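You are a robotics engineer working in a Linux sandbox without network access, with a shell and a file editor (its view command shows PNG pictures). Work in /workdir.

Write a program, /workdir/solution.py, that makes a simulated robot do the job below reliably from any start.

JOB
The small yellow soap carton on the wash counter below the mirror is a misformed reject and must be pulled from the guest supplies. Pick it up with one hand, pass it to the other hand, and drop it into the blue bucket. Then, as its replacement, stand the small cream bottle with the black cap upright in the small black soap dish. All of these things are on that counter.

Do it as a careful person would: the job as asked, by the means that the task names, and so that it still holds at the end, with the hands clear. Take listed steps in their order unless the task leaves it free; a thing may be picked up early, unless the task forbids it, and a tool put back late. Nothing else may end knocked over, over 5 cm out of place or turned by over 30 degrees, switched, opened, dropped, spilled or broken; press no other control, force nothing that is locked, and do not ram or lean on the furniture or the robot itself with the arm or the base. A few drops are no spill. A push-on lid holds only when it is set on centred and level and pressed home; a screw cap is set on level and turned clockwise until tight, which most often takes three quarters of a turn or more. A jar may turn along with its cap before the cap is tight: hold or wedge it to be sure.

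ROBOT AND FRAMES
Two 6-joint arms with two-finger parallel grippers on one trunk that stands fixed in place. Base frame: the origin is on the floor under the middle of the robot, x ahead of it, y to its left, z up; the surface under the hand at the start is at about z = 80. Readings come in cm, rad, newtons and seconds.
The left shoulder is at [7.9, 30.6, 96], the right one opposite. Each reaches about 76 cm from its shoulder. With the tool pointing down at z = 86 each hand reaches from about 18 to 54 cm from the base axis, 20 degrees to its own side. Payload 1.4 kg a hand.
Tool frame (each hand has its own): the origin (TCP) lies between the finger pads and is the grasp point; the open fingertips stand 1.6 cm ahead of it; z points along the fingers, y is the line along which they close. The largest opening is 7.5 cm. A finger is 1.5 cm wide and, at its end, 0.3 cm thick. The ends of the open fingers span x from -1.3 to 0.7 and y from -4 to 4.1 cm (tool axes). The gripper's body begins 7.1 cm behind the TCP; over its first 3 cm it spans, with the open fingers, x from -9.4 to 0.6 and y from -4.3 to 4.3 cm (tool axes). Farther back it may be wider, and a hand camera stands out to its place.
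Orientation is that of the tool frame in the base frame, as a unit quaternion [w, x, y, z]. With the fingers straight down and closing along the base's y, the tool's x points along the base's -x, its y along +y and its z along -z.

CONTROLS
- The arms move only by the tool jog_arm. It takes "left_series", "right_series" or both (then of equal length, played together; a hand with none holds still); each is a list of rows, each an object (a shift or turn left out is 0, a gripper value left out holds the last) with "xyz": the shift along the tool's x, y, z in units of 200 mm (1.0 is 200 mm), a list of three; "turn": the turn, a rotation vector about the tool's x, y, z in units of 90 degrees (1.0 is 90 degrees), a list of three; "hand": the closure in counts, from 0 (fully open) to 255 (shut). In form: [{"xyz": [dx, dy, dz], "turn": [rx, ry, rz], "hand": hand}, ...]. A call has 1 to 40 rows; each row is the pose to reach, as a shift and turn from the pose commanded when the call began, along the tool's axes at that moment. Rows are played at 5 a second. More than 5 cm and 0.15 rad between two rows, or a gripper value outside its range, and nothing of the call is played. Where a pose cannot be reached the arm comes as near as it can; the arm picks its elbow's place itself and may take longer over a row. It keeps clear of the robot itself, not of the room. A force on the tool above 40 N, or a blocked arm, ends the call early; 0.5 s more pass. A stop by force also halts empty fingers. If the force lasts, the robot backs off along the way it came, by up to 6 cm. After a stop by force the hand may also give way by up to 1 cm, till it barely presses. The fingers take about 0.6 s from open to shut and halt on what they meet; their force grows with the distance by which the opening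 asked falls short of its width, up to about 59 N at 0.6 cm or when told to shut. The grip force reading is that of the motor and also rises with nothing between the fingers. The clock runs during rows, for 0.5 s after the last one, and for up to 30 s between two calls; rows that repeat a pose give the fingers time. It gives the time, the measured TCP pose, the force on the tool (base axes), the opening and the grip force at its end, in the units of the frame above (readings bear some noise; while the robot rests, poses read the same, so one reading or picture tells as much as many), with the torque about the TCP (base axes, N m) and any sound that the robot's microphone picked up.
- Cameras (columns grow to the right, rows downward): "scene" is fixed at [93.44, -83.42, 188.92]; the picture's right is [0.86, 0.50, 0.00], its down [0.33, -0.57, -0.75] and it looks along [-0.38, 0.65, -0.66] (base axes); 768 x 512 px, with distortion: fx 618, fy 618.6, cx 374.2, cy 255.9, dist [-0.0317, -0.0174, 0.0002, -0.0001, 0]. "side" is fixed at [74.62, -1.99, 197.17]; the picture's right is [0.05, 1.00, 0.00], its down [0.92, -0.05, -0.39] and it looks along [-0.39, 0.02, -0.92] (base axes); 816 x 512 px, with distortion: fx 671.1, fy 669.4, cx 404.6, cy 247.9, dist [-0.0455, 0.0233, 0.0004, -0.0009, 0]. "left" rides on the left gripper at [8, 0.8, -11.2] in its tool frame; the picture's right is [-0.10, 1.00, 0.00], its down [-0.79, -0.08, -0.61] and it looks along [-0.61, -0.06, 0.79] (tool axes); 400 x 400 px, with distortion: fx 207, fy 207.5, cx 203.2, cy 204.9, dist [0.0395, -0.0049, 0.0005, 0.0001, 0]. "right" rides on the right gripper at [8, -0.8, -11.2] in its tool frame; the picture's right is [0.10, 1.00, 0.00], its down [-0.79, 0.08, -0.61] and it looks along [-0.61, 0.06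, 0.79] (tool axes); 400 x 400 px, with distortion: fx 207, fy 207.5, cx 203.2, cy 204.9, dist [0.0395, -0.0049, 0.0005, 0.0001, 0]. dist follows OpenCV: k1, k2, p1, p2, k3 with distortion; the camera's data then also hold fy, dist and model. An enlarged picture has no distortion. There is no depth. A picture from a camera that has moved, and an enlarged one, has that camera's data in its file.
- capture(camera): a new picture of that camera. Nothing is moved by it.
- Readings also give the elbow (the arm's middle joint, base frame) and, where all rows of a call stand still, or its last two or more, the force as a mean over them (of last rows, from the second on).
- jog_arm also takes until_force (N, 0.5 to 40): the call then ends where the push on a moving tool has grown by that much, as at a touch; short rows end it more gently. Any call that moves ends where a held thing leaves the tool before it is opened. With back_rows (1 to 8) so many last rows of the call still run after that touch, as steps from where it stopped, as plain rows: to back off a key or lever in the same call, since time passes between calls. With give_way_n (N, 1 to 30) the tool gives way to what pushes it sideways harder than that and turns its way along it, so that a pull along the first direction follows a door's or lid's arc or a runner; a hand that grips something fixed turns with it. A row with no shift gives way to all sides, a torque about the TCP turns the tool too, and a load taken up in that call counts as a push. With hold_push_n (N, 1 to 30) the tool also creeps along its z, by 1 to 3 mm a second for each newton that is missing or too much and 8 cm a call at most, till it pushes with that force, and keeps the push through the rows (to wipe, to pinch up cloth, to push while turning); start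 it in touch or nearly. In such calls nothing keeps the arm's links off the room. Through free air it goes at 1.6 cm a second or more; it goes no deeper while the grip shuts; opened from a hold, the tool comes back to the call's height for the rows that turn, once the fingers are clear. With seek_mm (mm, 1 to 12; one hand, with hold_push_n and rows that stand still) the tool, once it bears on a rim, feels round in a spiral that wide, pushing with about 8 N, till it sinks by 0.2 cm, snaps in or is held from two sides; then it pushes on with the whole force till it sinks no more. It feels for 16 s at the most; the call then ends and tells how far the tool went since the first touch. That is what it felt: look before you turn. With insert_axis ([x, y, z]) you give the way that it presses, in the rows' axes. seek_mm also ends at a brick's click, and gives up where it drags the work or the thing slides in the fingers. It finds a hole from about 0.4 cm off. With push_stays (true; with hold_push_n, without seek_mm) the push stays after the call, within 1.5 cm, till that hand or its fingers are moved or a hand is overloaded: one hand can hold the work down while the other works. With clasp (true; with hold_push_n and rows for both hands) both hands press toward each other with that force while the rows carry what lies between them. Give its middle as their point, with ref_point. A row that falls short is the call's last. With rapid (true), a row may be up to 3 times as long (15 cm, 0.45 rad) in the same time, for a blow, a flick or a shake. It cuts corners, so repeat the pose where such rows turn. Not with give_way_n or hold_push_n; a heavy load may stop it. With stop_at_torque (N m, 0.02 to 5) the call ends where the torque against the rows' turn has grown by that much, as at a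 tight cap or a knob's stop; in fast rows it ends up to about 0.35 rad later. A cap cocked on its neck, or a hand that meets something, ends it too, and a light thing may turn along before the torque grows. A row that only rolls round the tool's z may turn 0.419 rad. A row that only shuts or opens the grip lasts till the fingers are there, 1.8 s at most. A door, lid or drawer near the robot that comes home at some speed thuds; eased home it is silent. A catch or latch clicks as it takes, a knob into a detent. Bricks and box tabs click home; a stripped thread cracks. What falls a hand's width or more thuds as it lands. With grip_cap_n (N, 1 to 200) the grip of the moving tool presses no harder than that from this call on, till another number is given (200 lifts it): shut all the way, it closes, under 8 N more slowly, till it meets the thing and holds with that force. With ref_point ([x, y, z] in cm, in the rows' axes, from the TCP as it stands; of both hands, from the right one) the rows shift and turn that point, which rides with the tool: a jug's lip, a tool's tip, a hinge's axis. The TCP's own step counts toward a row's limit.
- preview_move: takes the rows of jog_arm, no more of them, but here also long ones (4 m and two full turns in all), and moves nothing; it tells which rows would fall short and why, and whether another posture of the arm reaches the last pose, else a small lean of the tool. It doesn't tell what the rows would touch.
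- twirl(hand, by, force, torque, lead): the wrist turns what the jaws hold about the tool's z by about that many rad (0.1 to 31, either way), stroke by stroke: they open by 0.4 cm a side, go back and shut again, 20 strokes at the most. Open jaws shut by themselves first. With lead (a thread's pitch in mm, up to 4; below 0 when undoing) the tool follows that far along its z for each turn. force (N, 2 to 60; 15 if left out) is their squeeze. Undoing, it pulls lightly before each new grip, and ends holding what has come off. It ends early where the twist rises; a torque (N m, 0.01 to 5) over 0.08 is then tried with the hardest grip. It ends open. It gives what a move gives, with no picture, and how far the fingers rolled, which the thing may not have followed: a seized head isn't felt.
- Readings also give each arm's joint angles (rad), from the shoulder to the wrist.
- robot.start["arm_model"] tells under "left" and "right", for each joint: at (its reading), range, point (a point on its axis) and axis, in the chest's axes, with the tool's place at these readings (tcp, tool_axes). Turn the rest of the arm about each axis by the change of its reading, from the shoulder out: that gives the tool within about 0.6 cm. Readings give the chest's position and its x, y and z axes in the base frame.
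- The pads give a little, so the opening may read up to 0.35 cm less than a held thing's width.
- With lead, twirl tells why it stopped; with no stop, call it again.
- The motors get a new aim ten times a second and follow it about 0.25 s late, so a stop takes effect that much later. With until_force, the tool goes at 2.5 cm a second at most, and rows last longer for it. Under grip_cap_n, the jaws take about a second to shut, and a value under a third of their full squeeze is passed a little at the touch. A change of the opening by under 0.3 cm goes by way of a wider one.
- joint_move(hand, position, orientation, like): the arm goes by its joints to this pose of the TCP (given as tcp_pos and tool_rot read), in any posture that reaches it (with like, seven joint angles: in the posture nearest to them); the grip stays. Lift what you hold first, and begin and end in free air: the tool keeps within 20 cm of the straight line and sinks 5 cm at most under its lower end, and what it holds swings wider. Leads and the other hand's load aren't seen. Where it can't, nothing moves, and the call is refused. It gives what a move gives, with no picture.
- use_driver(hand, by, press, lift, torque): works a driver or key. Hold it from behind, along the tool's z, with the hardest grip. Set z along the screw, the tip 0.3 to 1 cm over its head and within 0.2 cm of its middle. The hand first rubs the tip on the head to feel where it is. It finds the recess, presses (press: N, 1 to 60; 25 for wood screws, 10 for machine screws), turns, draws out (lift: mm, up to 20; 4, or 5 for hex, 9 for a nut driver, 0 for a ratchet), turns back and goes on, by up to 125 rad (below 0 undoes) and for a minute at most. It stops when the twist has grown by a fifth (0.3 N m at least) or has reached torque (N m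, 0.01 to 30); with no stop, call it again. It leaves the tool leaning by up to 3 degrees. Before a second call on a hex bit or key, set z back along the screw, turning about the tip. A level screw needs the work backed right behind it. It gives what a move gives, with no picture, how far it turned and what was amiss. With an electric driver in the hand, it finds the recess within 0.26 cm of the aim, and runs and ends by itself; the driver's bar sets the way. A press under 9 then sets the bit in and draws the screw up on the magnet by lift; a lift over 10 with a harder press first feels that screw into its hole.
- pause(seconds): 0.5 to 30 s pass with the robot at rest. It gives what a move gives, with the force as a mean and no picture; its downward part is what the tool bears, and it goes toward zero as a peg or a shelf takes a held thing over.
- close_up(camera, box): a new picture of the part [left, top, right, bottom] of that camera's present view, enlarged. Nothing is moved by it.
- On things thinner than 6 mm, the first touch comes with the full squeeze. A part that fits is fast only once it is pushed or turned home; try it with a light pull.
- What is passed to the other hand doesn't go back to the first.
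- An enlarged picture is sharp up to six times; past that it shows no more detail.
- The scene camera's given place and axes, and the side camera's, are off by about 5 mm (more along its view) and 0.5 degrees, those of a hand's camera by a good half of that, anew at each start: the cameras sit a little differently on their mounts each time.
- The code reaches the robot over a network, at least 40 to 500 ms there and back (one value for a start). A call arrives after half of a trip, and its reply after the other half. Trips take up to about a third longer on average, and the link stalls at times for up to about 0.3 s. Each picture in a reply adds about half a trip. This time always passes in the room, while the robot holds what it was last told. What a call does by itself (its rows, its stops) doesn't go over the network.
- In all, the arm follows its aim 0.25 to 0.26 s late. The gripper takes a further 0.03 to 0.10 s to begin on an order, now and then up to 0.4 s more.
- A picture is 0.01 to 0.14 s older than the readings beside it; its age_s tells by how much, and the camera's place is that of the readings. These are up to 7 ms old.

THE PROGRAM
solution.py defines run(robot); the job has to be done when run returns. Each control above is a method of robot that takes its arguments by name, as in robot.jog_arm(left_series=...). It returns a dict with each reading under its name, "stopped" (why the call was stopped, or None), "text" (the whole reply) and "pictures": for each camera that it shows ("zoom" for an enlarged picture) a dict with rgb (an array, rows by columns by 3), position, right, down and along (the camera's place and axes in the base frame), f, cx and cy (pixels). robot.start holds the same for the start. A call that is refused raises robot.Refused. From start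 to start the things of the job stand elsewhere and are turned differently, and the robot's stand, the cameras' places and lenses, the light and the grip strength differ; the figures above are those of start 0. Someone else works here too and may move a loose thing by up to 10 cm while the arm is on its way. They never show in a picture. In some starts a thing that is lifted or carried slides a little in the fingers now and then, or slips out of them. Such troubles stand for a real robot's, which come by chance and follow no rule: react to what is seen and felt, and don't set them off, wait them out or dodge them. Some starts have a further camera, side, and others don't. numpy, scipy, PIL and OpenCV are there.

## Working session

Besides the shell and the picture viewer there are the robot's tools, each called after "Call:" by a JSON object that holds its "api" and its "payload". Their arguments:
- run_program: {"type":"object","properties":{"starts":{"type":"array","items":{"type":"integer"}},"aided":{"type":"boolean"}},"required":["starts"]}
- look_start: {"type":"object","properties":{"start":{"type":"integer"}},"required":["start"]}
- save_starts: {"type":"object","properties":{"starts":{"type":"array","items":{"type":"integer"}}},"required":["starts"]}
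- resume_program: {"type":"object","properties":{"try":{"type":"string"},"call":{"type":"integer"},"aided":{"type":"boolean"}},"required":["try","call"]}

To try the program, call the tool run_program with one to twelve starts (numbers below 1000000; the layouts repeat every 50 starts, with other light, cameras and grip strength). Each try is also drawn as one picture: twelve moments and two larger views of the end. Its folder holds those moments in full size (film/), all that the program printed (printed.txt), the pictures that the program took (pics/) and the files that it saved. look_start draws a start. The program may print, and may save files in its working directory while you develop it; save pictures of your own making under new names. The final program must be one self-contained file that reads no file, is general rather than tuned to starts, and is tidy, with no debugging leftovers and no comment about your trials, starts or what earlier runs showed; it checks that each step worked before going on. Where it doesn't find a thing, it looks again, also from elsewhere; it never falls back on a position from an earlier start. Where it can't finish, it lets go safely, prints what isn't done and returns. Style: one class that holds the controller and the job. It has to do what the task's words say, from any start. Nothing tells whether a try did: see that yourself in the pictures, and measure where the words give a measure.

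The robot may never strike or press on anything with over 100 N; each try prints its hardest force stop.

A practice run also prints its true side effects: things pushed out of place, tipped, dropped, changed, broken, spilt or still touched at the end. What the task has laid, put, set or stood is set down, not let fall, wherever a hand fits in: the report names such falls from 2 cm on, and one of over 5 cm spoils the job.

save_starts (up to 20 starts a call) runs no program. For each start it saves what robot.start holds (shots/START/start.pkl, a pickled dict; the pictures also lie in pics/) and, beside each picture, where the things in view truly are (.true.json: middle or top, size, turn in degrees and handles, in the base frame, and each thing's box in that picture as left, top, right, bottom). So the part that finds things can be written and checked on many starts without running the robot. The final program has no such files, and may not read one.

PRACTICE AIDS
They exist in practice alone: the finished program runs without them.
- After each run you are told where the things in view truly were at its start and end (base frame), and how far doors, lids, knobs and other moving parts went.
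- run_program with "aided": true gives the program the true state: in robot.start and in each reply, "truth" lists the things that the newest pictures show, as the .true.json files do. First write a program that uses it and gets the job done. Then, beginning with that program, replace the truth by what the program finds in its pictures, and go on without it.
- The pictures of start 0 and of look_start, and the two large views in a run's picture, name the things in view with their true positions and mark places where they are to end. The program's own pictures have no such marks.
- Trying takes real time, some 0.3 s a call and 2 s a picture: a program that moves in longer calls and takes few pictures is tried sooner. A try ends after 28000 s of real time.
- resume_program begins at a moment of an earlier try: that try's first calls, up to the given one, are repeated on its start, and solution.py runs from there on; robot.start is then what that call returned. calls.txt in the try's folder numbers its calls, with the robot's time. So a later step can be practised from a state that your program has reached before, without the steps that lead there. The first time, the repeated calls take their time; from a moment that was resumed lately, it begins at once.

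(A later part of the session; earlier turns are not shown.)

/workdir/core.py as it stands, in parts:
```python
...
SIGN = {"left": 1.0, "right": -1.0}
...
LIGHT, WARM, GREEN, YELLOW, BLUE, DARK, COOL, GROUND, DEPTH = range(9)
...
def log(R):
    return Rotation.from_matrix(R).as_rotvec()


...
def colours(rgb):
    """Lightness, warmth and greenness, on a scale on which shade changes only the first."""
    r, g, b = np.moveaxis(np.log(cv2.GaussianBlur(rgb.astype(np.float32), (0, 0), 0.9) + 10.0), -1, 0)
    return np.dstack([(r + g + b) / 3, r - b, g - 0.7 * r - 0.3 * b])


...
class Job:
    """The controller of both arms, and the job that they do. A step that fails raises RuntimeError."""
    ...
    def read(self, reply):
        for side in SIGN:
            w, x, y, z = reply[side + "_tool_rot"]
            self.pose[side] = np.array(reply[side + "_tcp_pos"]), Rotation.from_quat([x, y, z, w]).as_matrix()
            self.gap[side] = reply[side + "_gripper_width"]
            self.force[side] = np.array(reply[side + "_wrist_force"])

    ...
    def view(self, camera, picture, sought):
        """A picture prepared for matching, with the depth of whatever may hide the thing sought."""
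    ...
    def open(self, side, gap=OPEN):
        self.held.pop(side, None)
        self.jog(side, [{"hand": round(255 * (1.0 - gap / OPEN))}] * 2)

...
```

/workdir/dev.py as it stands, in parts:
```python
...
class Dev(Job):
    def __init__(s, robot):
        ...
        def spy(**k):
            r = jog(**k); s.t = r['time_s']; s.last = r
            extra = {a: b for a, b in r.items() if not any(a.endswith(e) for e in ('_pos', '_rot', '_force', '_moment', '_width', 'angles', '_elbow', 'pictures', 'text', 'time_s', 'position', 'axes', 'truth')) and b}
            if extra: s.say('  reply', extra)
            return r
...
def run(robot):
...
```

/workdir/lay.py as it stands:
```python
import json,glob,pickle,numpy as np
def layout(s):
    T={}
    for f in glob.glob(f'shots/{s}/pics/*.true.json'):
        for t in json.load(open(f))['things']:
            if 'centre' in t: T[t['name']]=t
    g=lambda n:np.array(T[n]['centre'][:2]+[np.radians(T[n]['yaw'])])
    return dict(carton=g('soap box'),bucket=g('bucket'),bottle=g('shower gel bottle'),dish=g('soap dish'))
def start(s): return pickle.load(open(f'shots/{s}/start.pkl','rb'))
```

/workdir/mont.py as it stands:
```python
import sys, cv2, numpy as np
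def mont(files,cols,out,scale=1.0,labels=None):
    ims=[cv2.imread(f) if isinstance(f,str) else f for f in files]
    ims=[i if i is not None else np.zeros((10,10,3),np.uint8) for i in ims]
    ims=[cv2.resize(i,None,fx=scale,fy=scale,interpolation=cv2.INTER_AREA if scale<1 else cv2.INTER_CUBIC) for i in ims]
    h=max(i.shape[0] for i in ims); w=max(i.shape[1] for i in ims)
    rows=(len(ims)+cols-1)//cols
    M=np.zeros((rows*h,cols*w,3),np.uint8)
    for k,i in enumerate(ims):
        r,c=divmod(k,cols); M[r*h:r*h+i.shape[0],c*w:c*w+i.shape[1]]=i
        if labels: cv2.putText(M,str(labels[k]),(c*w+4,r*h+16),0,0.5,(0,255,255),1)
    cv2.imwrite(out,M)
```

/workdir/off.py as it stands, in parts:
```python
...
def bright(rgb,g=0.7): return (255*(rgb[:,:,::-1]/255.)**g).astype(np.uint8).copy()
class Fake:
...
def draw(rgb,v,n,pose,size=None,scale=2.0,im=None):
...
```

```bash
cd /workdir && wc -l core.py && cut -c1-190 runs/006_start3/trace.txt | head -230
```

```text
902 core.py
   0.0 travel right (array([ 32., -32., 106.]), 'z', array([ 0.41,  0.15, -0.9 ]))
   4.2   reply {"right joints allow a turn about the tool's z of": [2.618, -1.571]}
   5.1   reply {"right joints allow a turn about the tool's z of": [2.793, -1.571]}
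   5.1   move right at [ 31.99 -32.06 106.  ] off [-0.01 -0.06  0.  ] 0.1 F [ 2.2 -0.1  1.7]
   5.1 calibrate right 
   5.1   fit #2 right fingers 0.47 [ 31.8  -32.24 106.07] err  swing [0. 0. 0.]
   5.1   mount [-0.19  0.1   0.17]
   5.1 find bucket
   5.1   detect #3 scene bucket 0.85 [61.34 17.96 93.3 ] err [ 0.74 -2.24  0.1 ] swing [0. 0. 0.]
   5.1   detect #4 side bucket 0.89 [60.16 20.99 93.3 ] err [-0.44  0.79  0.1 ] swing [0. 0. 0.]
   5.1   detect #3 scene dish 0.56 [ 58.41 -35.89  80.8 ] err [ 1.21 -1.69  0.  ] swing [0. 0. 0.]
   5.1   detect #4 side dish 0.80 [ 56.78 -32.87  80.8 ] err [-0.42  1.33  0.  ] swing [0. 0. 0.]
   5.1   detect #3 scene bottle 0.49 [65.13 -2.49 84.65] err [ 1.03 -1.89  0.15] swing [0. 0. 0.]
   5.1   detect #4 side bottle 0.87 [63.61  0.44 84.65] err [-0.49  1.04  0.15] swing [0. 0. 0.]
   5.1   detect #3 scene carton 0.93 [ 55.35 -10.65  80.85] err [ 1.05 -1.75  0.05] swing [0. 0. 0.]
   5.1   detect #4 side carton 0.92 [53.76 -7.87 80.85] err [-0.54  1.03  0.05] swing [0. 0. 0.]
   5.1 travel left (array([ 24.,  42., 106.]), 'z', array([ 0.43,  0.  , -0.9 ]))
  12.6   reply {"left joints allow a turn about the tool's z of": [1.396, -2.967]}
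  13.4   reply {"left joints allow a turn about the tool's z of": [1.396, -2.967]}
  13.4   move left at [ 23.91  42.04 106.  ] off [-0.09  0.04  0.  ] 0.2 F [ 0.  -1.7 -3.7]
  13.4 calibrate left 
  13.4   fit #5 left fingers 0.47 [ 24.31  42.07 106.15] err  swing [0. 0. 0.]
  13.4   mount [ 0.43 -0.02 -0.04]
  13.4 pick right carton
  13.4 find carton
  13.4   detect #6 scene bucket 0.82 [61.68 17.43 93.3 ] err [ 1.08 -2.77  0.1 ] swing [0. 0. 0.]
  13.4   detect #7 side bucket 0.90 [60.16 21.01 93.3 ] err [-0.44  0.81  0.1 ] swing [0. 0. 0.]
  13.4   detect #6 scene dish 0.53 [ 58.37 -35.87  80.8 ] err [ 1.17 -1.67  0.  ] swing [0. 0. 0.]
  13.4   detect #7 side dish 0.80 [ 56.78 -32.87  80.8 ] err [-0.42  1.33  0.  ] swing [0. 0. 0.]
  13.4   detect #6 scene bottle 0.49 [65.14 -2.46 84.65] err [ 1.04 -1.86  0.15] swing [0. 0. 0.]
  13.4   detect #7 side bottle 0.86 [63.62  0.43 84.65] err [-0.48  1.03  0.15] swing [0. 0. 0.]
  13.4   detect #6 scene carton 0.93 [ 55.34 -10.61  80.85] err [ 1.04 -1.71  0.05] swing [0. 0. 0.]
  13.4   detect #7 side carton 0.93 [53.75 -7.85 80.85] err [-0.55  1.05  0.05] swing [0. 0. 0.]
  13.4 travel right (array([ 54.58, -10.98,  88.35]), 'z', array([-0.01,  0.57, -0.82]))
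  22.4   reply {"right joints allow a turn about the tool's z of": [0.524, -0.698]}
  23.2   reply {"right joints allow a turn about the tool's z of": [0.524, -0.698]}
  23.2   move right at [ 54.51 -10.96  88.49] off [-0.07  0.02  0.14] 0.3 F [1.5 0.2 1.6]
  23.2   detect #8 scene bucket 0.71 [61.69 17.55 93.3 ] err [ 1.09 -2.65  0.1 ] swing [0. 0. 0.]
  23.2   detect #9 side bucket 0.90 [60.18 20.99 93.3 ] err [-0.42  0.79  0.1 ] swing [0. 0. 0.]
  23.2   detect #8 scene dish 0.45 [ 58.38 -35.92  80.8 ] err [ 1.18 -1.72  0.  ] swing [0. 0. 0.]
  23.2   detect #9 side dish 0.27 [ 56.77 -32.96  80.8 ] err [-0.43  1.24  0.  ] swing [0. 0. 0.]
  23.2   detect #8 scene bottle 0.54 [65.15 -2.46 84.65] err [ 1.05 -1.86  0.15] swing [0. 0. 0.]
  23.2   detect #9 side bottle 0.86 [63.6   0.42 84.65] err [-0.5   1.02  0.15] swing [0. 0. 0.]
  23.2   detect #10 right carton 0.96 [54.04 -8.4  81.11] err [-0.26  0.5   0.31] swing [-0.8  0.8 -0. ]
  23.2 close_in right   
  23.2   detect #11 right carton 0.97 [54.11 -8.4  81.11] err [-0.19  0.5   0.31] swing [-0.8  1.4 -0. ]
  27.0   reply {"right joints allow a turn about the tool's z of": [0.873, -0.698]}
  27.0   move right at [ 54.1  -10.24  85.14] off [ 0.16 -0.03  0.1 ] 1.0 F [2.8 0.3 1.3]
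  27.0   detect #12 right carton 0.96 [54.02 -8.36 80.89] err [-0.28  0.54  0.09] swing [ 0.2  1.1 -0. ]
  28.8   reply {"right joints allow a turn about the tool's z of": [3.316, -0.698]}
  28.8   move right at [54.01 -9.93 82.08] off [0.06 0.14 0.18] 0.4 F [ 1.3 -1.3  1.8]
  29.6   reply {"right joints allow a turn about the tool's z of": [3.316, -0.698]}
  29.6   move right at [ 53.97 -10.1   81.83] off [ 0.02 -0.03 -0.07] 0.4 F [-6.9 -0.9  2.9]
  29.6   detect #13 right carton 0.87 [53.96 -8.31 80.76] err [-0.34  0.59 -0.04] swing [0.  0.5 0. ]
  29.6 grasp right carton (array([53.97, -8.38, 80.83]), 'z', array([ 0.01, -0.  ,  1.  ])) 4.2
  33.4   reply {'left_mean force': [0.63, -0.96, -1.73], 'right_mean force': [2.6, 0.16, 2.23], "right joints allow a turn about the tool's z of": [3.316, -0.698]}
  33.4   gap {'left': 7.52, 'right': 4.12}
  35.2   reply {"right joints allow a turn about the tool's z of": [0.698, -0.698]}
  35.2   move right at [ 53.61 -10.08  86.63] off [-0.38 -0.1  -1.69] 1.9 F [ 2.7 -0.4 -2.1]
  35.2 inspect right
  35.2   fit #14 right carton 0.86 [53.48 -8.53 85.62] err [-0.32  0.47  0.12] swing [-1.6  0.6  0.5]
  35.2   fit #14 right carton 0.96 [53.46 -8.27 84.61] err [-0.34  0.73 -0.89] swing [-22.2   0.1   1. ]
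  35.2   grip [-0.03  0.07  2.44] [   0. -123.   -0.]
  35.2 hand_over
  35.2 travel right (array([ 53.17, -26.08,  87.72]), 'z', array([ 0.41,  0.84, -0.36]))
  43.9   reply {"right joints allow a turn about the tool's z of": [2.618, -1.571]}
  44.7   reply {"right joints allow a turn about the tool's z of": [2.618, -1.571]}
  44.7   move right at [ 53.32 -26.08  88.17] off [ 0.15 -0.    0.45] 0.5 F [ 1.  -0.5  1.5]
  44.7 inspect right
  44.7   fit #15 right carton 0.57 [ 54.28 -24.3   87.48] err [-0.12  0.4  -0.52] swing [ 2.8 -2.5 -2.6]
  44.7   fit #15 right carton 0.57 [ 54.31 -24.22  87.47] err [-0.09  0.48 -0.53] swing [ 3.1 -2.7 -2.6]
  44.7   grip [-0.1   0.01  2.21] [   1. -128.   -0.]
  44.7 open left 4.6
  46.3   reply {'left_mean force': [1.14, 0.25, -0.06], 'right_mean force': [0.11, 0.15, 1.32], "left joints allow a turn about the tool's z of": [1.396, -2.967]}
  46.3   gap {'left': 4.6, 'right': 4.12}
  46.3 travel left (array([ 50.57, -19.39,  91.17]), 'z', array([ 0.67, -0.56, -0.49]))
  56.8   reply {"left joints allow a turn about the tool's z of": [3.142, -0.873]}
  59.6   reply {"left joints allow a turn about the tool's z of": [3.491, -0.524]}
  60.7   reply {"left joints allow a turn about the tool's z of": [3.491, -0.524]}
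  60.7   move left at [ 50.39 -19.46  91.05] off [-0.18 -0.07 -0.12] 0.2 F [-2.1  3.8  1. ]
  60.7 close_in left   
  60.7   fit #16 left carton 0.84 [ 54.34 -24.36  86.72] err [ 0.04  0.44 -1.18] swing [13.1 -8.5 -0. ]
  62.8   reply {"left joints allow a turn about the tool's z of": [3.142, -0.873]}
  62.8   move left at [ 53.05 -21.42  88.91] off [-0.04  0.06 -0.18] 0.7 F [-10.   10.8   0.6]
  62.8   fit #17 left carton 0.85 [ 55.18 -24.76  86.55] err [ 0.88  0.04 -1.35] swing [ 12.  -11.2  -0. ]
  64.5   reply {'left hand out of reach, approached as far as the arm can': 'row 4 (row 4: the arm is stretched; short by 0.4 cm and 0.0 rad)', "left joints allow a turn about the tool's z o
  64.5   move left at [ 55.45 -23.41  85.57] off [-0.89  0.45 -1.76] 3.2 F [-2.7  1.4  1. ]
  65.5   reply {"left joints allow a turn about the tool's z of": [0.0, -0.873]}
  65.5   move left at [ 55.67 -23.41  85.84] off [-0.67  0.45 -1.49] 2.9 F [-5.   5.   0.8]
  67.0   reply {"left joints allow a turn about the tool's z of": [0.0, -0.873]}
  67.0   move left at [ 56.84 -24.18  89.81] off [ 0.5  -0.32  2.48] 3.6 F [-4.8  4.1  2. ]
  67.8   reply {'left hand out of reach, approached as far as the arm can': 'row 1 (row 1: the arm is stretched; short by 0.8 cm and 0.017 rad)', "left joints allow a turn about the tool's z
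  67.8   move left at [ 56.8  -24.06  89.03] off [ 0.46 -0.2   1.7 ] 2.8 F [-2.1  2.8  0.2]
  68.8   reply {"left joints allow a turn about the tool's z of": [0.0, -0.873]}
  68.8   move left at [ 56.26 -23.69  85.42] off [-0.08  0.17 -1.91] 0.9 F [ 2.2 -4.1 -2.3]
  69.9   reply {'left hand out of reach, approached as far as the arm can': 'row 2 (row 2: the arm is stretched; short by 1.1 cm and 0.0 rad)', "left joints allow a turn about the tool's z o
  69.9   move left at [ 56.61 -24.05  88.37] off [ 0.27 -0.19  1.04] 2.1 F [ 0.7 -0.5 -1.8]
  69.9   fit #18 left carton 0.86 [ 55.08 -24.55  87.04] err [ 0.78  0.65 -1.16] swing [13.1 -8.  -0. ]
  71.2   reply {'left hand out of reach, approached as far as the arm can': 'row 2 (row 2: the arm is stretched; short by 0.5 cm and 0.07 rad)', "left joints allow a turn about the tool's z 
  71.2   move left at [ 56.5  -23.86  87.9 ] off [ 0.29 -0.17  0.12] 4.3 F [ 0.3 -0.5 -2.2]
  72.3   reply {'left hand out of reach, approached as far as the arm can': 'row 2 (row 2: the arm is stretched; short by 0.1 cm and 0.052 rad)', "left joints allow a turn about the tool's z
  72.3   move left at [ 56.01 -23.41  87.03] off [-0.2   0.28 -0.75] 1.5 F [ 4.  -3.6 -2. ]
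  73.1   reply {'left hand out of reach, approached as far as the arm can': 'row 1 (row 1: the arm is stretched; short by 0.7 cm and 0.017 rad)', "left joints allow a turn about the tool's z
  73.1   move left at [ 56.05 -23.5   87.89] off [-0.16  0.19  0.11] 2.5 F [ 5.3 -3.8 -2.5]
  74.1   reply {'left hand out of reach, approached as far as the arm can': 'row 1 (row 1: the arm is stretched; short by 0.3 cm and 0.035 rad)', "left joints allow a turn about the tool's z
  74.1   move left at [ 56.18 -23.61  89.08] off [-0.03  0.08  1.3 ] 3.3 F [-4.2  5.   1.6]
  75.0   reply {'left hand out of reach, approached as far as the arm can': 'row 1 (row 1: the arm is stretched; short by 0.5 cm and 0.017 rad)', "left joints allow a turn about the tool's z
  75.0   move left at [ 55.88 -23.28  87.22] off [-0.33  0.41 -0.56] 1.3 F [ 6.7 -5.3 -3. ]
  75.9   reply {'left hand out of reach, approached as far as the arm can': 'row 1 (row 1: the arm is stretched; short by 0.8 cm and 0.017 rad)', "left joints allow a turn about the tool's z
  75.9   move left at [ 56.36 -23.72  90.76] off [ 0.15 -0.03  2.98] 4.9 F [-2.4  2.3  3.3]
  75.9 !! the left hand did not get to its place
  75.9 recover
  75.9 open left 4.6
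  76.9   reply {'left_mean force': [-2.89, 3.31, 2.72], 'right_mean force': [-1.32, 0.35, 0.07], "left joints allow a turn about the tool's z of": [0.0, -0.873]}
  76.9   gap {'left': 4.6, 'right': 4.12}
  78.8   reply {"left joints allow a turn about the tool's z of": [3.142, -0.873]}
  78.8   move left at [ 51.45 -19.29  90.91] off [-0.34  0.73 -4.05] 5.3 F [ 2.6 -2.2 -2.4]
  78.8 hand_over
  78.8 travel right (array([ 53.55, -18.97,  86.63]), 'z', array([ 0.17,  0.93, -0.32]))
  91.5   reply {"right joints allow a turn about the tool's z of": [2.618, -1.571]}
  96.9   reply {"right joints allow a turn about the tool's z of": [2.618, -1.571]}
  97.7   reply {"right joints allow a turn about the tool's z of": [2.618, -1.571]}
  97.7   move right at [ 53.5  -18.95  86.54] off [-0.05  0.02 -0.09] 0.3 F [-2.7  0.7  0.3]
  97.7 inspect right
  97.7   fit #19 right carton 0.59 [ 53.98 -16.87  85.84] err [-0.42  0.83 -0.46] swing [ 0.2 -0.  -0. ]
  97.7   fit #19 right carton 0.79 [ 54.37 -17.17  86.32] err [-0.03  0.53  0.02] swing [  9.5  -5.4 -11.1]
  97.7   grip [-0.55 -0.09  1.74] [   2. -143.   -0.]
  97.7 open left 4.6
  99.1   reply {'left_mean force': [-0.58, 1.19, -1.82], 'right_mean force': [-4.26, 1.67, 0.82], "left joints allow a turn about the tool's z of": [3.142, -0.873]}
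  99.1   gap {'left': 4.6, 'right': 4.12}
  99.1 travel left (array([ 51.99, -12.67,  92.43]), 'z', array([ 0.42, -0.51, -0.75]))
 109.4   reply {"left joints allow a turn about the tool's z of": [3.316, -0.698]}
 112.6   reply {"left joints allow a turn about the tool's z of": [3.316, -0.873]}
 113.6   reply {"left joints allow a turn about the tool's z of": [3.316, -0.873]}
 113.6   move left at [ 51.95 -12.75  92.69] off [-0.04 -0.08  0.26] 0.3 F [-0.3 -0.4  2. ]
 113.6 close_in left   
 113.6   fit #20 left carton 0.82 [ 54.59 -16.87  85.53] err [ 0.19  0.73 -0.77] swing [1.  0.4 0. ]
 115.4   reply {"left joints allow a turn about the tool's z of": [0.0, -0.873]}
 115.4   move left at [ 53.52 -13.71  87.76] off [-0.3   0.33 -1.3 ] 2.3 F [-2.5  1.3 -0.1]
 116.4   reply {"left joints allow a turn about the tool's z of": [0.175, -0.873]}
 116.4   move left at [ 54.08 -14.16  89.01] off [ 0.26 -0.12 -0.05] 0.9 F [ 6.5 -5.2  0. ]
 117.3   reply {"left joints allow a turn about the tool's z of": [0.175, -0.873]}
 117.3   move left at [ 53.84 -14.02  88.75] off [ 0.02  0.02 -0.31] 0.4 F [ 0.7  0.4 -1.3]
 118.1   reply {"left joints allow a turn about the tool's z of": [0.175, -0.873]}
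 118.1   move left at [ 53.69 -13.83  88.6 ] off [-0.13  0.21 -0.46] 0.5 F [-3.9  3.7 -1.6]
 119.0   reply {"left joints allow a turn about the tool's z of": [0.0, -0.873]}
 119.0   move left at [ 53.9  -14.04  89.57] off [0.08 0.   0.51] 0.3 F [ 0.5 -0.1 -0.3]
 119.8   reply {"left joints allow a turn about the tool's z of": [0.175, -0.873]}
 119.8   move left at [ 53.95 -14.05  89.55] off [ 0.13 -0.01  0.49] 1.2 F [-4.6  3.  -1.7]
 119.8   fit #21 left carton 0.57 [ 54.7  -17.5   87.63] err [0.3  0.1  1.43] swing [-5.5 -2.4 -0. ]
 119.8 !! the thing has moved
 119.8 recover
 119.8 open left 4.6
 121.2   reply {'left_mean force': [-7.84, 5.84, -1.8], 'right_mean force': [-3.12, 0.86, 0.43], "left joints allow a turn about the tool's z of": [0.175, -0.873]}
 121.2   gap {'left': 4.6, 'right': 4.12}
 123.0   reply {"left joints allow a turn about the tool's z of": [3.316, -0.873]}
 123.0   move left at [ 50.94 -10.69  93.7 ] off [-0.09 -0.2  -1.12] 1.0 F [ 2.1 -2.9 -1.7]
 123.0 hand_over
 123.0 travel right (array([ 53.3 , -22.94,  86.55]), 'z', array([ 0.24,  0.79, -0.57]))
 131.1   reply {"right joints allow a turn about the tool's z of": [3.142, -1.047]}
 131.9   reply {"right joints allow a turn about the tool's z of": [3.142, -0.873]}
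 131.9   move right at [ 53.06 -22.88  86.19] off [-0.24  0.06 -0.36] 0.7 F [-4.6  1.9  0.2]
 131.9 inspect right
 131.9   fit #22 right carton 0.88 [ 53.64 -21.17  85.79] err [-0.06  0.43 -0.01] swing [ 0.7 -0.1  0.2]
 131.9   fit #22 right carton 0.88 [ 53.64 -21.17  85.79] err [-0.06  0.43 -0.01] swing [ 0.7 -0.   0.3]
 131.9   grip [-0.7   0.05  1.71] [   0. -144.   -0.]
 131.9 open left 4.6
 133.3   reply {'left_mean force': [0.28, -0.73, -1.45], 'right_mean force': [-4.06, 0.83, 0.09], "left joints allow a turn about the tool's z of": [3.316, -0.873]}
 133.3   gap {'left': 4.6, 'right': 4.12}
 133.3 travel left (array([ 49.68, -14.43,  88.46]), 'z', array([ 0.57, -0.76, -0.3 ]))
 141.9   reply {"left joints allow a turn about the tool's z of": [3.316, -0.698]}
 142.9   reply {"left joints allow a turn about the tool's z of": [3.316, -0.698]}
 142.9   move left at [ 49.56 -14.43  88.31] off [-0.12 -0.   -0.15] 0.1 F [-1.4  2.3  4. ]
 142.9 close_in left   
 142.9   fit #23 left carton 0.86 [ 54.09 -21.06  84.49] err [ 0.29  0.44 -1.31] swing [ 1.4 -0.1 -0. ]
 144.7   reply {"left joints allow a turn about the tool's z of": [3.316, -0.698]}
 144.7   move left at [ 52.04 -16.78  85.84] off [-0.12  0.18 -0.29] 0.6 F [-6.6  5.3  2.9]
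 145.5   reply {"left joints allow a turn about the tool's z of": [3.316, -0.698]}
 145.5   move left at [ 52.23 -17.01  86.16] off [ 0.07 -0.05  0.03] 0.6 F [-4.3  3.   1.5]
 145.5   fit #24 left carton 0.86 [ 54.59 -21.49  84.51] err [ 0.79  0.01 -1.29] swing [ 0.8 -3.2 -0. ]
 147.2   reply {"left joints allow a turn about the tool's z of": [3.316, -0.698]}
 147.2   move left at [ 54.56 -19.92  85.23] off [-0.08  0.14  0.11] 0.5 F [-6.1  5.2  2. ]
 147.2   fit #25 left carton 0.88 [ 55.08 -21.79  84.62] err [ 1.28 -0.29 -1.18] swing [ 2.4 -3.  -0. ]
 148.4   reply {"left joints allow a turn about the tool's z of": [3.316, -0.698]}
 148.4   move left at [ 55.15 -20.31  85.4 ] off [0.03 0.04 0.13] 0.4 F [-6.2  6.8  1.5]
 148.4 grasp left carton (array([ 55.17, -21.71,  84.81]), 'z', array([-0.02, -0.39,  0.92])) 1.7
 151.2   reply {'left_mean force': [-4.18, 4.12, 1.96], 'right_mean force': [-3.37, 0.93, -0.09], "left joints allow a turn about the tool's z of": [3.316, -0.698]}
 151.2   gap {'left': 1.68, 'right': 4.12}
 151.2 open right
 152.5   reply {'left_mean force': [-3.04, 2.61, 1.27], 'right_mean force': [0.21, -0.76, 0.02], "right joints allow a turn about the tool's z of": [3.142, -0.873]}
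 152.5   gap {'left': 1.64, 'right': 7.52}
 154.3   reply {"right joints allow a turn about the tool's z of": [3.491, -0.698]}
 154.3   move right at [ 51.38 -28.29  89.02] off [-0.21  0.14 -1.14] 1.5 F [ 3.  -0.7 -3.2]
 154.3 travel right (array([ 32., -32., 106.]), 'z', array([ 0.41,  0.15, -0.9 ]))
 159.4   reply {"right joints allow a turn about the tool's z of": [2.793, -1.571]}
 160.2   reply {"right joints allow a turn about the tool's z of": [2.618, -1.571]}
 160.2   move right at [ 31.75 -32.05 106.29] off [-0.25 -0.05  0.29] 0.4 F [ 0.3 -0.4  1.7]
 160.2 drop
 160.2 inspect left
 160.2   fit #26 left carton 0.93 [ 54.98 -21.83  84.61] err [ 1.18 -0.33 -1.09] swing [ 0.2  1.6 -3.4]
 160.2   fit #26 left carton 0.94 [ 55.04 -21.57  84.7 ] err [ 1.24 -0.07 -1.  ] swing [-0.  -2.9  6.8]
 160.2   grip [ 0.92 -0.13  0.94] [  36.  106. -106.]
 160.2 find bucket
 160.2   detect #27 scene bucket 0.83 [61.52 18.19 93.3 ] err [ 0.92 -2.01  0.1 ] swing [0. 0. 0.]
 160.2   detect #28 side bucket 0.90 [60.16 20.98 93.3 ] err [-0.44  0.78  0.1 ] swing [0. 0. 0.]
 160.2   detect #27 scene dish 0.60 [ 58.39 -35.89  80.8 ] err [ 1.19 -1.69  0.  ] swing [0. 0. 0.]
 160.2   detect #28 side dish 0.84 [ 56.78 -32.85  80.8 ] err [-0.42  1.35  0.  ] swing [0. 0. 0.]
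 160.2   detect #27 scene bottle 0.48 [65.18 -2.49 84.65] err [ 1.08 -1.89  0.15] swing [0. 0. 0.]
 160.2   detect #28 side bottle 0.84 [63.6   0.41 84.65] err [-0.5   1.01  0.15] swing [0. 0. 0.]
 160.2 travel left (array([ 60.25,  19.66, 115.31]), 'z', array([ 0.89, -0.03, -0.46]))
 172.0   reply {"left joints allow a turn about the tool's z of": [2.269, -1.745]}
 175.2   reply {"left joints allow a turn about the tool's z of": [2.094, -1.92]}
 176.1   reply {"left joints allow a turn about the tool's z of": [2.094, -1.92]}
 176.1   move left at [ 60.17  19.59 114.96] off [-0.08 -0.07 -0.35] 0.4 F [-3.7 -0.5 -2.1]
 176.1   detect #29 scene bucket 0.80 [61.72 17.3  93.3 ] err [ 1.12 -2.9   0.1 ] swing [0. 0. 0.]
 176.1   detect #30 side bucket 0.93 [60.19 20.92 93.3 ] err [-0.41  0.72  0.1 ] swing [0. 0. 0.]
 177.6   reply {'left_mean force': [-4.13, 0.61, -3.32], 'right_mean force': [-1.14, -0.74, 0.23], "left joints allow a turn about the tool's z of": [2.094, -1.92]}
 177.6 open left
 179.1   reply {'left_mean force': [-4.08, 0.31, -2.74], 'right_mean force': [-0.58, -0.65, 0.25], "left joints allow a turn about the tool's z of": [2.094, -1.92], 'heard': 'thud'}
 179.1   gap {'left': 7.52, 'right': 7.52}
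 179.1 travel left (array([ 24.,  42., 106.]), 'z', array([ 0.43,  0.  , -0.9 ]))
 185.3   reply {"left joints allow a turn about the tool's z of": [1.396, -2.967]}
 186.2   reply {"left joints allow a turn about the tool's z of": [1.396, -2.967]}
 186.2   move left at [ 24.01  42.09 105.96] off [ 0.01  0.09 -0.04] 0.2 F [ 2.5 -0.4  2.6]
 186.2   detect #31 scene bucket 0.83 [61.48 17.98 93.3 ] err [ 0.88 -2.22  0.1 ] swing [0. 0. 0.]
 186.2   detect #32 side bucket 0.89 [60.22 20.99 93.3 ] err [-0.38  0.79  0.1 ] swing [0. 0. 0.]
 186.2   detect #31 scene dish 0.55 [ 58.4  -35.88  80.8 ] err [ 1.2  -1.68  0.  ] swing [0. 0. 0.]
 186.2   detect #32 side dish 0.81 [ 56.79 -32.86  80.8 ] err [-0.41  1.34  0.  ] swing [0. 0. 0.]
 186.2   detect #31 scene bottle 0.49 [65.13 -2.4  84.65] err [ 1.03 -1.8   0.15] swing [0. 0. 0.]
 186.2   detect #32 side bottle 0.86 [63.61  0.43 84.65] err [-0.49  1.03  0.15] swing [0. 0. 0.]
```

View /workdir/runs/006_start3/film.png

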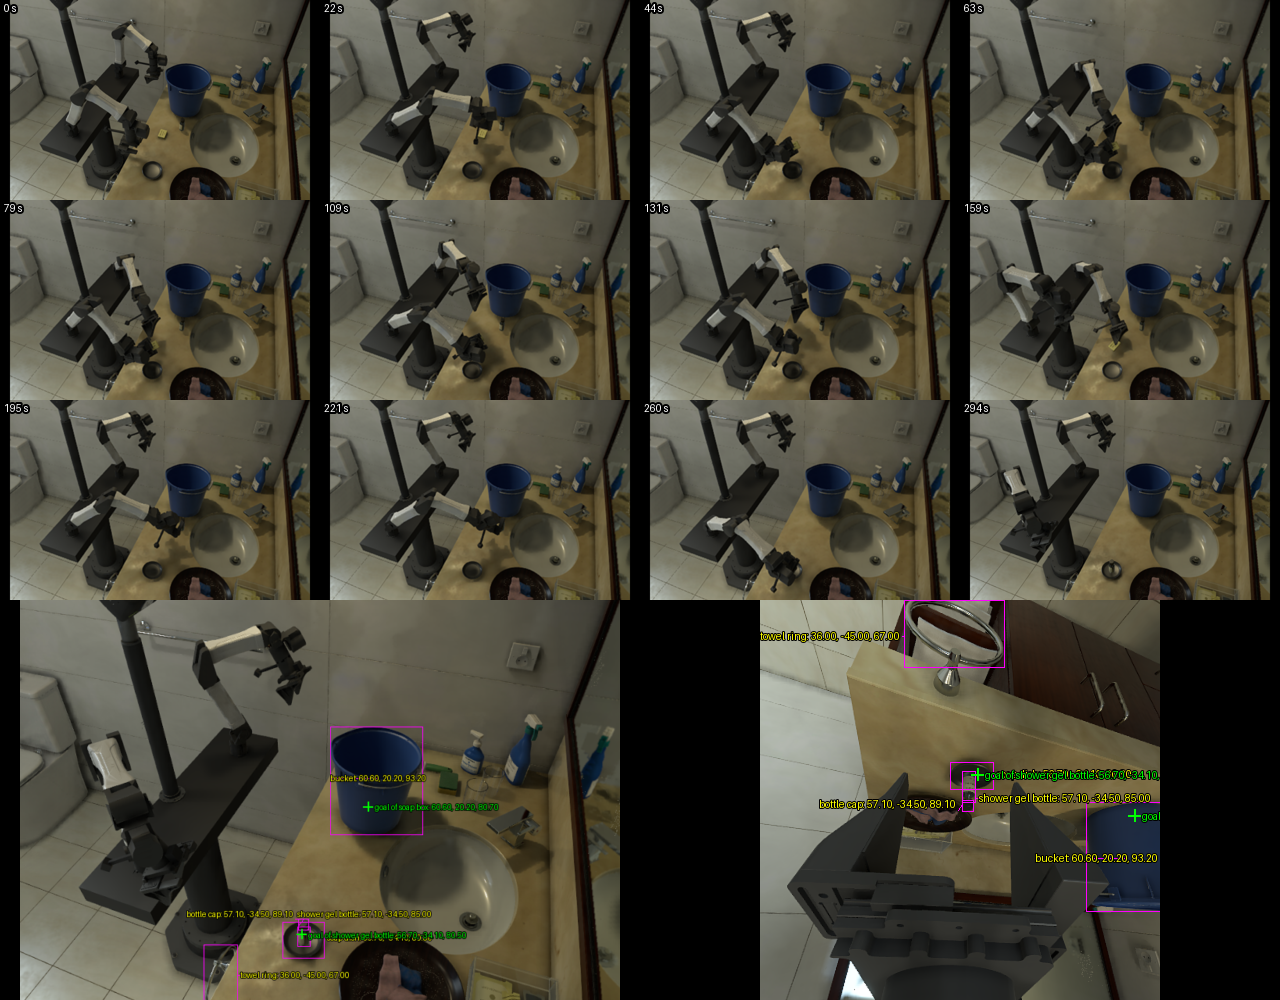

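```bash
cd /workdir && sed -i "s/'position', 'axes', 'truth'))/'position', 'axes', 'truth', 'z of', 'mean force'))/" dev.py && cat > show.py <<'E'
from off import *
import glob
def load(run):
    f=glob.glob(f'runs/{run}*/log.pkl')[0] if not run.startswith('runs') else run+'/log.pkl'
    L=pickle.load(open(f,'rb'))
    for p in L['pics']: p['pic']['rgb']=cv2.imdecode(p['pic']['rgb'],1)
    return L
def show(L,idx,cols=4,size=380,out='v/m1.png',crop=None):
    ims=[];lab=[]
    for i in idx:
        p=L['pics'][i];rgb=p['pic']['rgb'];sc=size/rgb.shape[1]*(400/crop if crop else 1)
        im=cv2.resize(bright(rgb),None,fx=sc,fy=sc,interpolation=cv2.INTER_CUBIC);t=f'#{i} {p["cam"]} t{p["t"]:.0f}'
        best={}
        for f in L['fits']:
            if f['index']==i and f['score']>best.get(f['name'],dict(score=-9))['score']: best[f['name']]=f
        for f in best.values(): draw(rgb,f['lens'],f['name'],f['pose'],None,sc,im);t+=f' {f["name"][:3]}{f["score"]:.2f}'
        if crop: x=int((200-crop/2)*sc);im=im[0:size,x:x+size]
        ims.append(im);lab.append(t)
    mont(ims,cols,out,1,lab)
if __name__=='__main__':
    L=load(sys.argv[1]);idx=[]
    for a in sys.argv[2].split(','):
        idx+=list(range(int(a.split('-')[0]),int(a.split('-')[-1])+1))
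    if 'hand' in sys.argv: idx=[i for i in idx if i<len(L['pics']) and L['pics'][i]['cam'] in SIGN]
    show(L,idx,5 if len(idx)>8 else min(4,len(idx)),300 if len(idx)>8 else 380,crop=280 if 'crop' in sys.argv else None)
E
grep -v "joints allow" runs/006_start3/trace.txt | awk '$1>186.2' | grep -v -E "(scene|side) (bucket|dish)" | cut -c1-150; python show.py 006 13-26 crop
```

```text
 196.3   move right at [60.79 -8.37 87.55] off [-0.12  0.09 -0.  ] 0.4 F [ 2.7 -0.8  1.3]
 196.3   detect #37 right bottle 0.43 [64.22  0.46 85.15] err [0.12 1.06 0.65] swing [-0.6  2.6  0. ]
 196.3 close_in right   
 196.3   detect #38 right bottle 0.43 [64.22  0.45 84.94] err [0.12 1.05 0.44] swing [0.5 2.2 0. ]
 201.5   move right at [62.72 -2.84 86.61] off [0.19 0.14 0.2 ] 1.6 F [-12.   -4.3   0.4]
 202.3   move right at [62.53 -2.92 86.38] off [ 0.    0.06 -0.03] 0.1 F [-11.   -3.1  -0.5]
 202.3   detect #39 right bottle 0.50 [63.94  0.17 85.04] err [-0.16  0.77  0.54] swing [0.6 2.9 0. ]
 205.0   move right at [64.06  0.05 85.8 ] off [0.25 0.05 0.4 ] 0.9 F [-6.7 -3.3  1.5]
 206.0   move right at [63.4  -0.19 84.41] off [-0.41 -0.19 -0.99] 1.6 F [ 5.2  0.7 -1.3]
 206.9   move right at [63.35 -0.22 84.55] off [-0.46 -0.22 -0.85] 1.9 F [-0.9 -1.3 -0.8]
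 207.7   move right at [63.78 -0.03 84.4 ] off [-0.03 -0.03 -1.  ] 0.7 F [-0.6 -0.5 -3. ]
 208.6   move right at [64.06  0.07 86.31] off [0.25 0.07 0.91] 1.1 F [ 0.4 -0.3 -2.7]
 209.5   move right at [64.12  0.03 85.81] off [0.31 0.03 0.41] 1.2 F [ 4.9  2.3 -3.1]
 209.5   detect #40 right bottle 0.21 [57.89 -0.17 85.42] err [-6.21  0.43  0.92] swing [ 0.4 -0.1  0. ]
 209.5 !! the right hand does not see the bottle where it was
 209.5 recover
 209.5 open left 7.5
 212.0   gap {'left': 7.52, 'right': 7.52}
 212.0 open right 7.5
 213.0   gap {'left': 7.52, 'right': 7.52}
 215.0   move right at [60.55 -6.92 87.98] off [-0.1   0.24 -1.03] 1.3 F [11.2  3.  -0.1]
 215.0 pick right bottle
 215.0 find bottle
 215.0   detect #41 scene bottle 0.23 [66.07 -6.86 84.65] err [ 1.97 -6.26  0.15] swing [0. 0. 0.]
 215.0   detect #42 side bottle 0.84 [63.62  0.43 84.65] err [-0.48  1.03  0.15] swing [0. 0. 0.]
 215.0 travel right (array([61.14, -7.54, 87.94]), 'z', array([ 0.29,  0.79, -0.54]))
 221.6   move right at [61.27 -7.46 87.94] off [0.13 0.08 0.  ] 0.4 F [ 0.  -0.4  0.6]
 221.6   detect #45 right bottle 0.58 [64.14  0.26 85.16] err [0.04 0.86 0.66] swing [-0.3  3.4  0. ]
 221.6 close_in right   
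 221.6   detect #46 right bottle 0.58 [64.12  0.23 85.05] err [0.02 0.83 0.55] swing [0.3 3.2 0. ]
 226.4   move right at [62.84 -3.34 86.54] off [ 0.16 -0.01  0.08] 1.1 F [-13.4  -2.8   0.3]
 226.4   detect #47 right bottle 0.72 [63.91  0.2  85.04] err [-0.19  0.8   0.54] swing [0.4 3.2 0. ]
 229.4   move right at [63.79  0.16 85.43] off [0.01 0.14 0.02] 0.5 F [-11.8  -3.7  -0.8]
 229.4   detect #48 right bottle 0.57 [63.83  0.21 85.05] err [-0.27  0.81  0.55] swing [0.2 3.3 0. ]
 229.4 grasp right bottle (array([63.84,  0.35, 85.03]), 'z', array([ 0.06, -0.01,  1.  ])) 3.1
 234.5   gap {'left': 7.52, 'right': 3.0}
 235.7   move right at [63.53  0.1  87.82] off [-0.16 -0.03 -0.16] 0.3 F [-8.8 -4.   1.5]
 235.7 inspect right
 235.7   fit #49 right bottle 0.36 [63.4   0.23 88.53] err [-0.1   0.93  0.63] swing [-2.8  0.5 -0.6]
 235.7   fit #49 right bottle 0.36 [63.41  0.25 88.52] err [-0.09  0.95  0.62] swing [-2.9  0.5 -0.6]
 235.7   grip [-0.66  0.22 -0.25] [  73. -101.  -42.]
 235.7 stand_bottle
 235.7 find dish
 235.7 travel right (array([ 57.76, -34.56,  87.45]), 'z', array([ 0.35,  0.79, -0.5 ]))
 245.3   move right at [ 57.6  -34.43  87.34] off [-0.16  0.13 -0.11] 0.7 F [-10.1   7.4  -0.6]
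 245.3   detect #52 right dish 0.42 [ 56.9  -33.31  80.69] err [-0.3   0.89 -0.11] swing [-0.3  0.4  0. ]
 245.3 close_in right   
 245.3 inspect right
 245.3   fit #53 right bottle 0.43 [ 57.46 -34.5   88.15] err [-0.14 -0.    0.35] swing [-2.8  0.8 -0.6]
 245.3   fit #53 right bottle 0.43 [ 57.46 -34.51  88.15] err [-0.14 -0.01  0.35] swing [-2.8  0.8 -0.6]
 245.3   grip [-0.66  0.1  -0.51] [  71. -100.  -45.]
 245.3   detect #54 right dish 0.38 [ 57.32 -34.68  80.8 ] err [ 0.12 -0.48 -0.  ] swing [1.3 3.2 0. ]
 248.6   move right at [ 57.33 -34.51  85.5 ] off [ 0.04 -0.01 -0.04] 0.6 F [-10.    7.7   0.4]
 248.6 inspect right
 248.6   fit #55 right bottle 0.36 [ 57.21 -34.76  86.28] err [-0.19 -0.16  0.28] swing [ 1.2 -0.9 -0.8]
 248.6   fit #55 right bottle 0.35 [ 57.23 -34.71  86.21] err [-0.17 -0.11  0.21] swing [ 3.8 -1.9 -0.8]
 248.6   grip [-0.57  0.06 -0.59] [  73. -100.  -44.]
 248.6   detect #56 right dish 0.55 [ 57.16 -35.17  80.93] err [-0.04 -0.97  0.13] swing [-0.6  2.5  0. ]
 251.2   move right at [ 57.41 -34.79  84.61] off [0.16 0.18 0.25] 1.3 F [ 7.6 -4.1  1.5]
 252.0   move right at [ 57.4  -34.84  84.58] off [0.15 0.13 0.22] 1.1 F [ 2.7 -1.5  0.7]
 252.8   move right at [ 57.39 -34.8   84.57] off [0.14 0.17 0.21] 1.0 F [ 7.4 -2.9  1.8]
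 253.7   move right at [ 57.39 -34.87  84.51] off [0.14 0.1  0.15] 1.0 F [ 1.8 -0.5  0.5]
 254.5   move right at [ 57.22 -35.09  84.52] off [-0.03 -0.12  0.16] 0.8 F [ 5.9 -3.   1.5]
 255.4   move right at [ 57.22 -35.08  84.5 ] off [-0.03 -0.11  0.14] 0.7 F [ 6.2 -3.6  3.3]
 255.4 inspect right
 255.4   fit #57 right bottle 0.38 [ 57.16 -34.84  85.16] err [-0.14  0.26  0.06] swing [ 4.1 -1.5  0.1]
 255.4   fit #57 right bottle 0.38 [ 57.16 -34.83  85.16] err [-0.14  0.27  0.06] swing [ 4.1 -1.5  0.1]
 255.4   grip [-0.7   0.18 -0.16] [  76. -103.  -41.]
 255.4   detect #58 right dish 0.57 [ 57.27 -33.94  80.49] err [ 0.07  0.26 -0.31] swing [1.4 3.5 0. ]
 257.9   move right at [ 57.37 -34.68  84.44] off [ 0.05 -0.46  0.41] 0.4 F [ 2.8 -4.1  3.8]
 258.8   move right at [ 57.39 -34.65  84.41] off [ 0.07 -0.43  0.38] 0.6 F [ 4.5 -5.2  6. ]
 259.6   move right at [ 57.45 -34.38  84.33] off [ 0.13 -0.16  0.3 ] 0.8 F [ 0.2 -2.9  4.6]
 260.4   move right at [ 57.46 -34.35  84.28] off [ 0.14 -0.13  0.25] 0.3 F [-9.3  3.6  5.5]
 261.4   move right at [ 57.48 -34.28  84.29] off [ 0.16 -0.06  0.26] 0.7 F [-6.   0.   5.5]
 262.2   move right at [ 57.5  -34.27  84.29] off [ 0.18 -0.05  0.26] 0.7 F [ 2.4 -3.6  7. ]
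 262.2 open right
 263.5   gap {'left': 7.52, 'right': 7.52}
 265.5   move right at [ 53.12 -40.34  84.25] off [-0.25  0.56 -0.48] 1.4 F [-9.6  8.1  0.2]
 265.5   detect #59 right bottle 0.29 [ 55.31 -38.41  85.79] err [-1.79 -3.91  0.79] swing [-0.9 -0.2  0. ]
 265.5 !! the right hand does not see the bottle where it was
 265.5 recover
 265.5 open left 7.5
 268.1   gap {'left': 7.52, 'right': 7.52}
 268.1 open right 7.5
 269.1   gap {'left': 7.52, 'right': 7.52}
 269.1 pick right bottle
 269.1 find bottle
 269.1   detect #60 scene bottle 0.24 [ 59.42 -39.04  84.65] err [ 2.32 -4.54 -0.35] swing [0. 0. 0.]
 269.1   detect #61 side bottle 0.17 [ 59.28 -31.25  84.65] err [ 2.18  3.25 -0.35] swing [0. 0. 0.]
 269.1 travel right (array([ 32., -32., 106.]), 'z', array([ 0.41,  0.15, -0.9 ]))
 278.1   move right at [ 31.97 -32.13 105.91] off [-0.03 -0.13 -0.09] 0.1 F [ 0.9 -1.2  0. ]
 278.1   detect #62 scene bottle 0.23 [ 62.38 -36.93  84.65] err [ 5.28 -2.43 -0.35] swing [0. 0. 0.]
 278.1   detect #63 side bottle 0.21 [70.69 -3.07 84.65] err [13.59 31.43 -0.35] swing [0. 0. 0.]
 278.1   detect #64 right bottle 0.29 [ 48.93 -38.31  85.31] err [-8.17 -3.81  0.31] swing [1.8 0.5 0. ]
 278.1 travel right (array([ 42., -18., 104.]), 'z', array([ 0.36,  0.25, -0.9 ]))
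 285.4   move right at [ 42.01 -17.94 104.25] off [0.01 0.06 0.25] 0.5 F [-5.5 -2.6 -3.1]
 285.4   detect #65 scene bottle 0.24 [ 55.85 -38.34  84.65] err [-1.25 -3.84 -0.35] swing [0. 0. 0.]
 285.4   detect #66 side bottle 0.20 [70.87 -4.17 84.65] err [13.77 30.33 -0.35] swing [0. 0. 0.]
 285.4   detect #67 right bottle 0.17 [ 53.97 -30.51  85.52] err [-3.13  3.99  0.52] swing [ 0.5 -0.2  0. ]
 285.4 travel right (array([ 28., -45., 104.]), 'z', array([ 0.43,  0.09, -0.9 ]))
 293.5   move right at [ 28.02 -44.99 103.99] off [ 0.02  0.01 -0.01] 0.4 F [ 1.9 -2.1  2.5]
 293.5   detect #68 scene bottle 0.23 [ 62.35 -37.03  84.65] err [ 5.25 -2.53 -0.35] swing [0. 0. 0.]
 293.5   detect #69 side bottle 0.20 [ 58.99 -33.73  84.65] err [ 1.89  0.77 -0.35] swing [0. 0. 0.]
 293.5   detect #70 right bottle 0.28 [ 64.76 -35.07  84.6 ] err [ 7.66 -0.57 -0.4 ] swing [2.1 0.5 0. ]
```

View /workdir/v/m1.png

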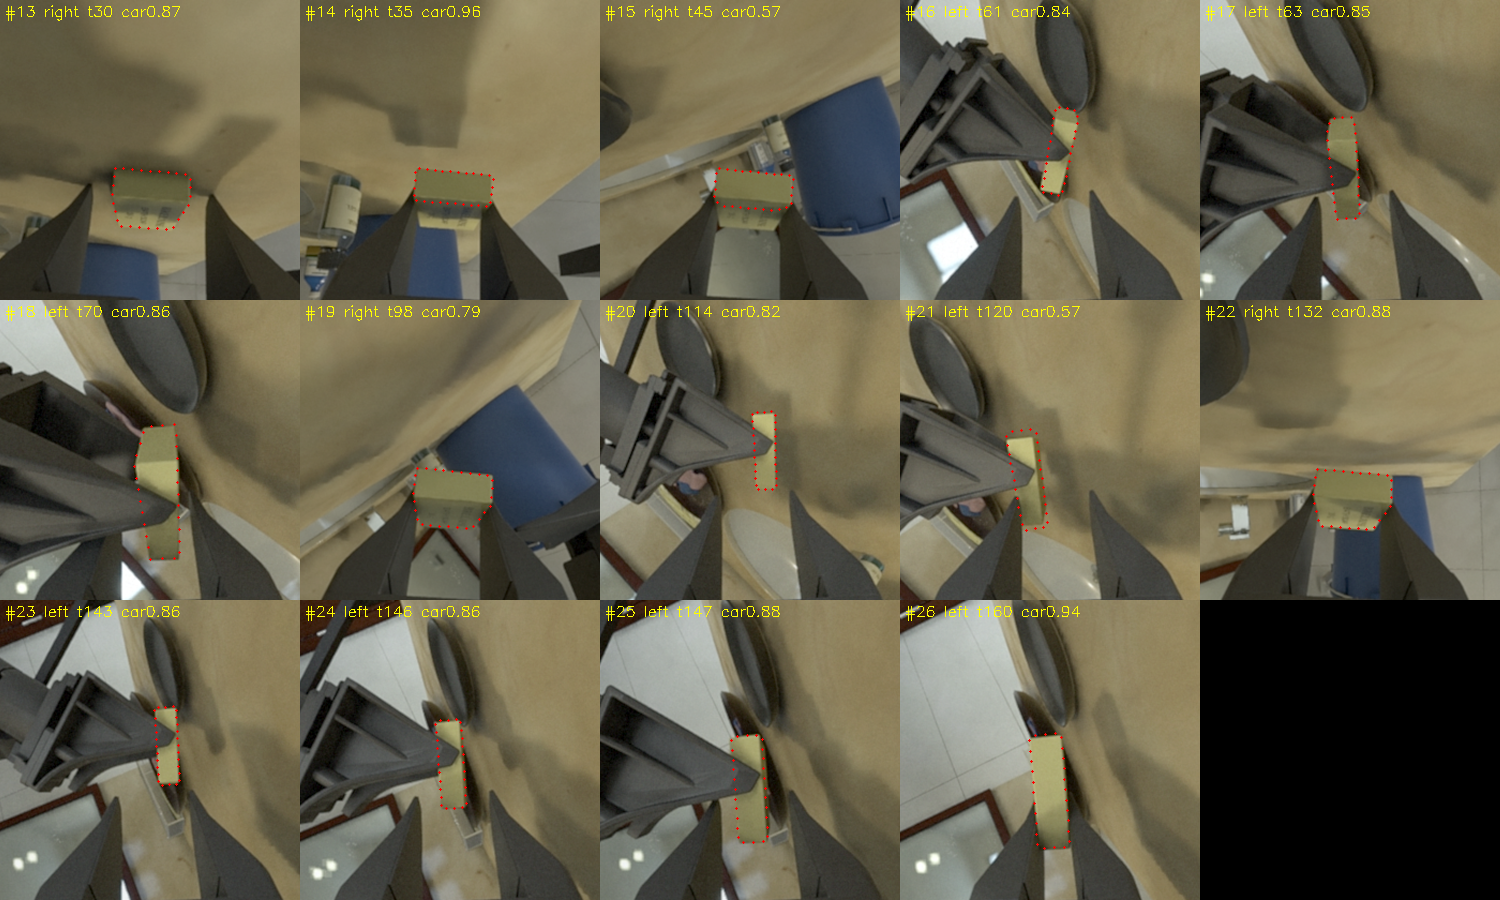

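```bash
cd /workdir && cat >> show.py <<'E'
def job_at(L,i,s=3):
    p=L['pics'][i];j=Job(Fake(start(s)))
    for k in ('pose','gap','held','things','mount','tone'): setattr(j,k,dict(p[k]))
    return j,p
def planes_im(v,k):
    P=v['planes'];return np.dstack([(P[...,DEPTH]<900)*140,P[...,k]*255,P[...,k]*255]).astype(np.uint8)
E
python - <<'E'
s=open('/workdir/show.py').read()
i=s.index("if __name__");k=s.index("def job_at")
open('/workdir/show.py','w').write(s[:i]+s[k:]+s[i:k])
E
cat > m1.py <<'E'
from show import *
L=load('006');ims=[]
for i in (13,14,15,22,21):
    j,p=job_at(L,i);v=j.view(p['cam'],p['pic'],'carton');ims.append(planes_im(v,YELLOW)[80:280,100:300])
    if i==15: print((colours(p['pic']['rgb'])-j.tone['right'])[160:222:4,205])
mont(ims,5,'v/m2.png',1.5)
show(L,[37,39,40,47,48,49,52,54,56,58,59,64],4,375,crop=300)
mont(['v/m1.png'],1,'v/m1.png')
a=cv2.imread('v/m1.png');b=cv2.imread('v/m2.png');cv2.imwrite('v/m1.png',np.vstack([b,a]))
E
python m1.py
```

```text
[[-0.2  -0.11  0.05]
 [-0.04  0.01  0.1 ]
 [-0.06  0.02  0.1 ]
 [-0.04  0.01  0.09]
 [-0.04  0.01  0.09]
 [-0.04  0.02  0.09]
 [-0.06 -0.01  0.09]
 [-0.37 -0.1   0.08]
 [-0.36 -0.18  0.07]
 [-0.36 -0.2   0.06]
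 [-0.28 -0.18  0.07]
 [-0.09 -0.11  0.07]
 [ 0.03 -0.07  0.07]
 [ 0.07 -0.1   0.06]
 [-0.66 -0.31  0.05]
 [-0.21 -0.37  0.03]]
```

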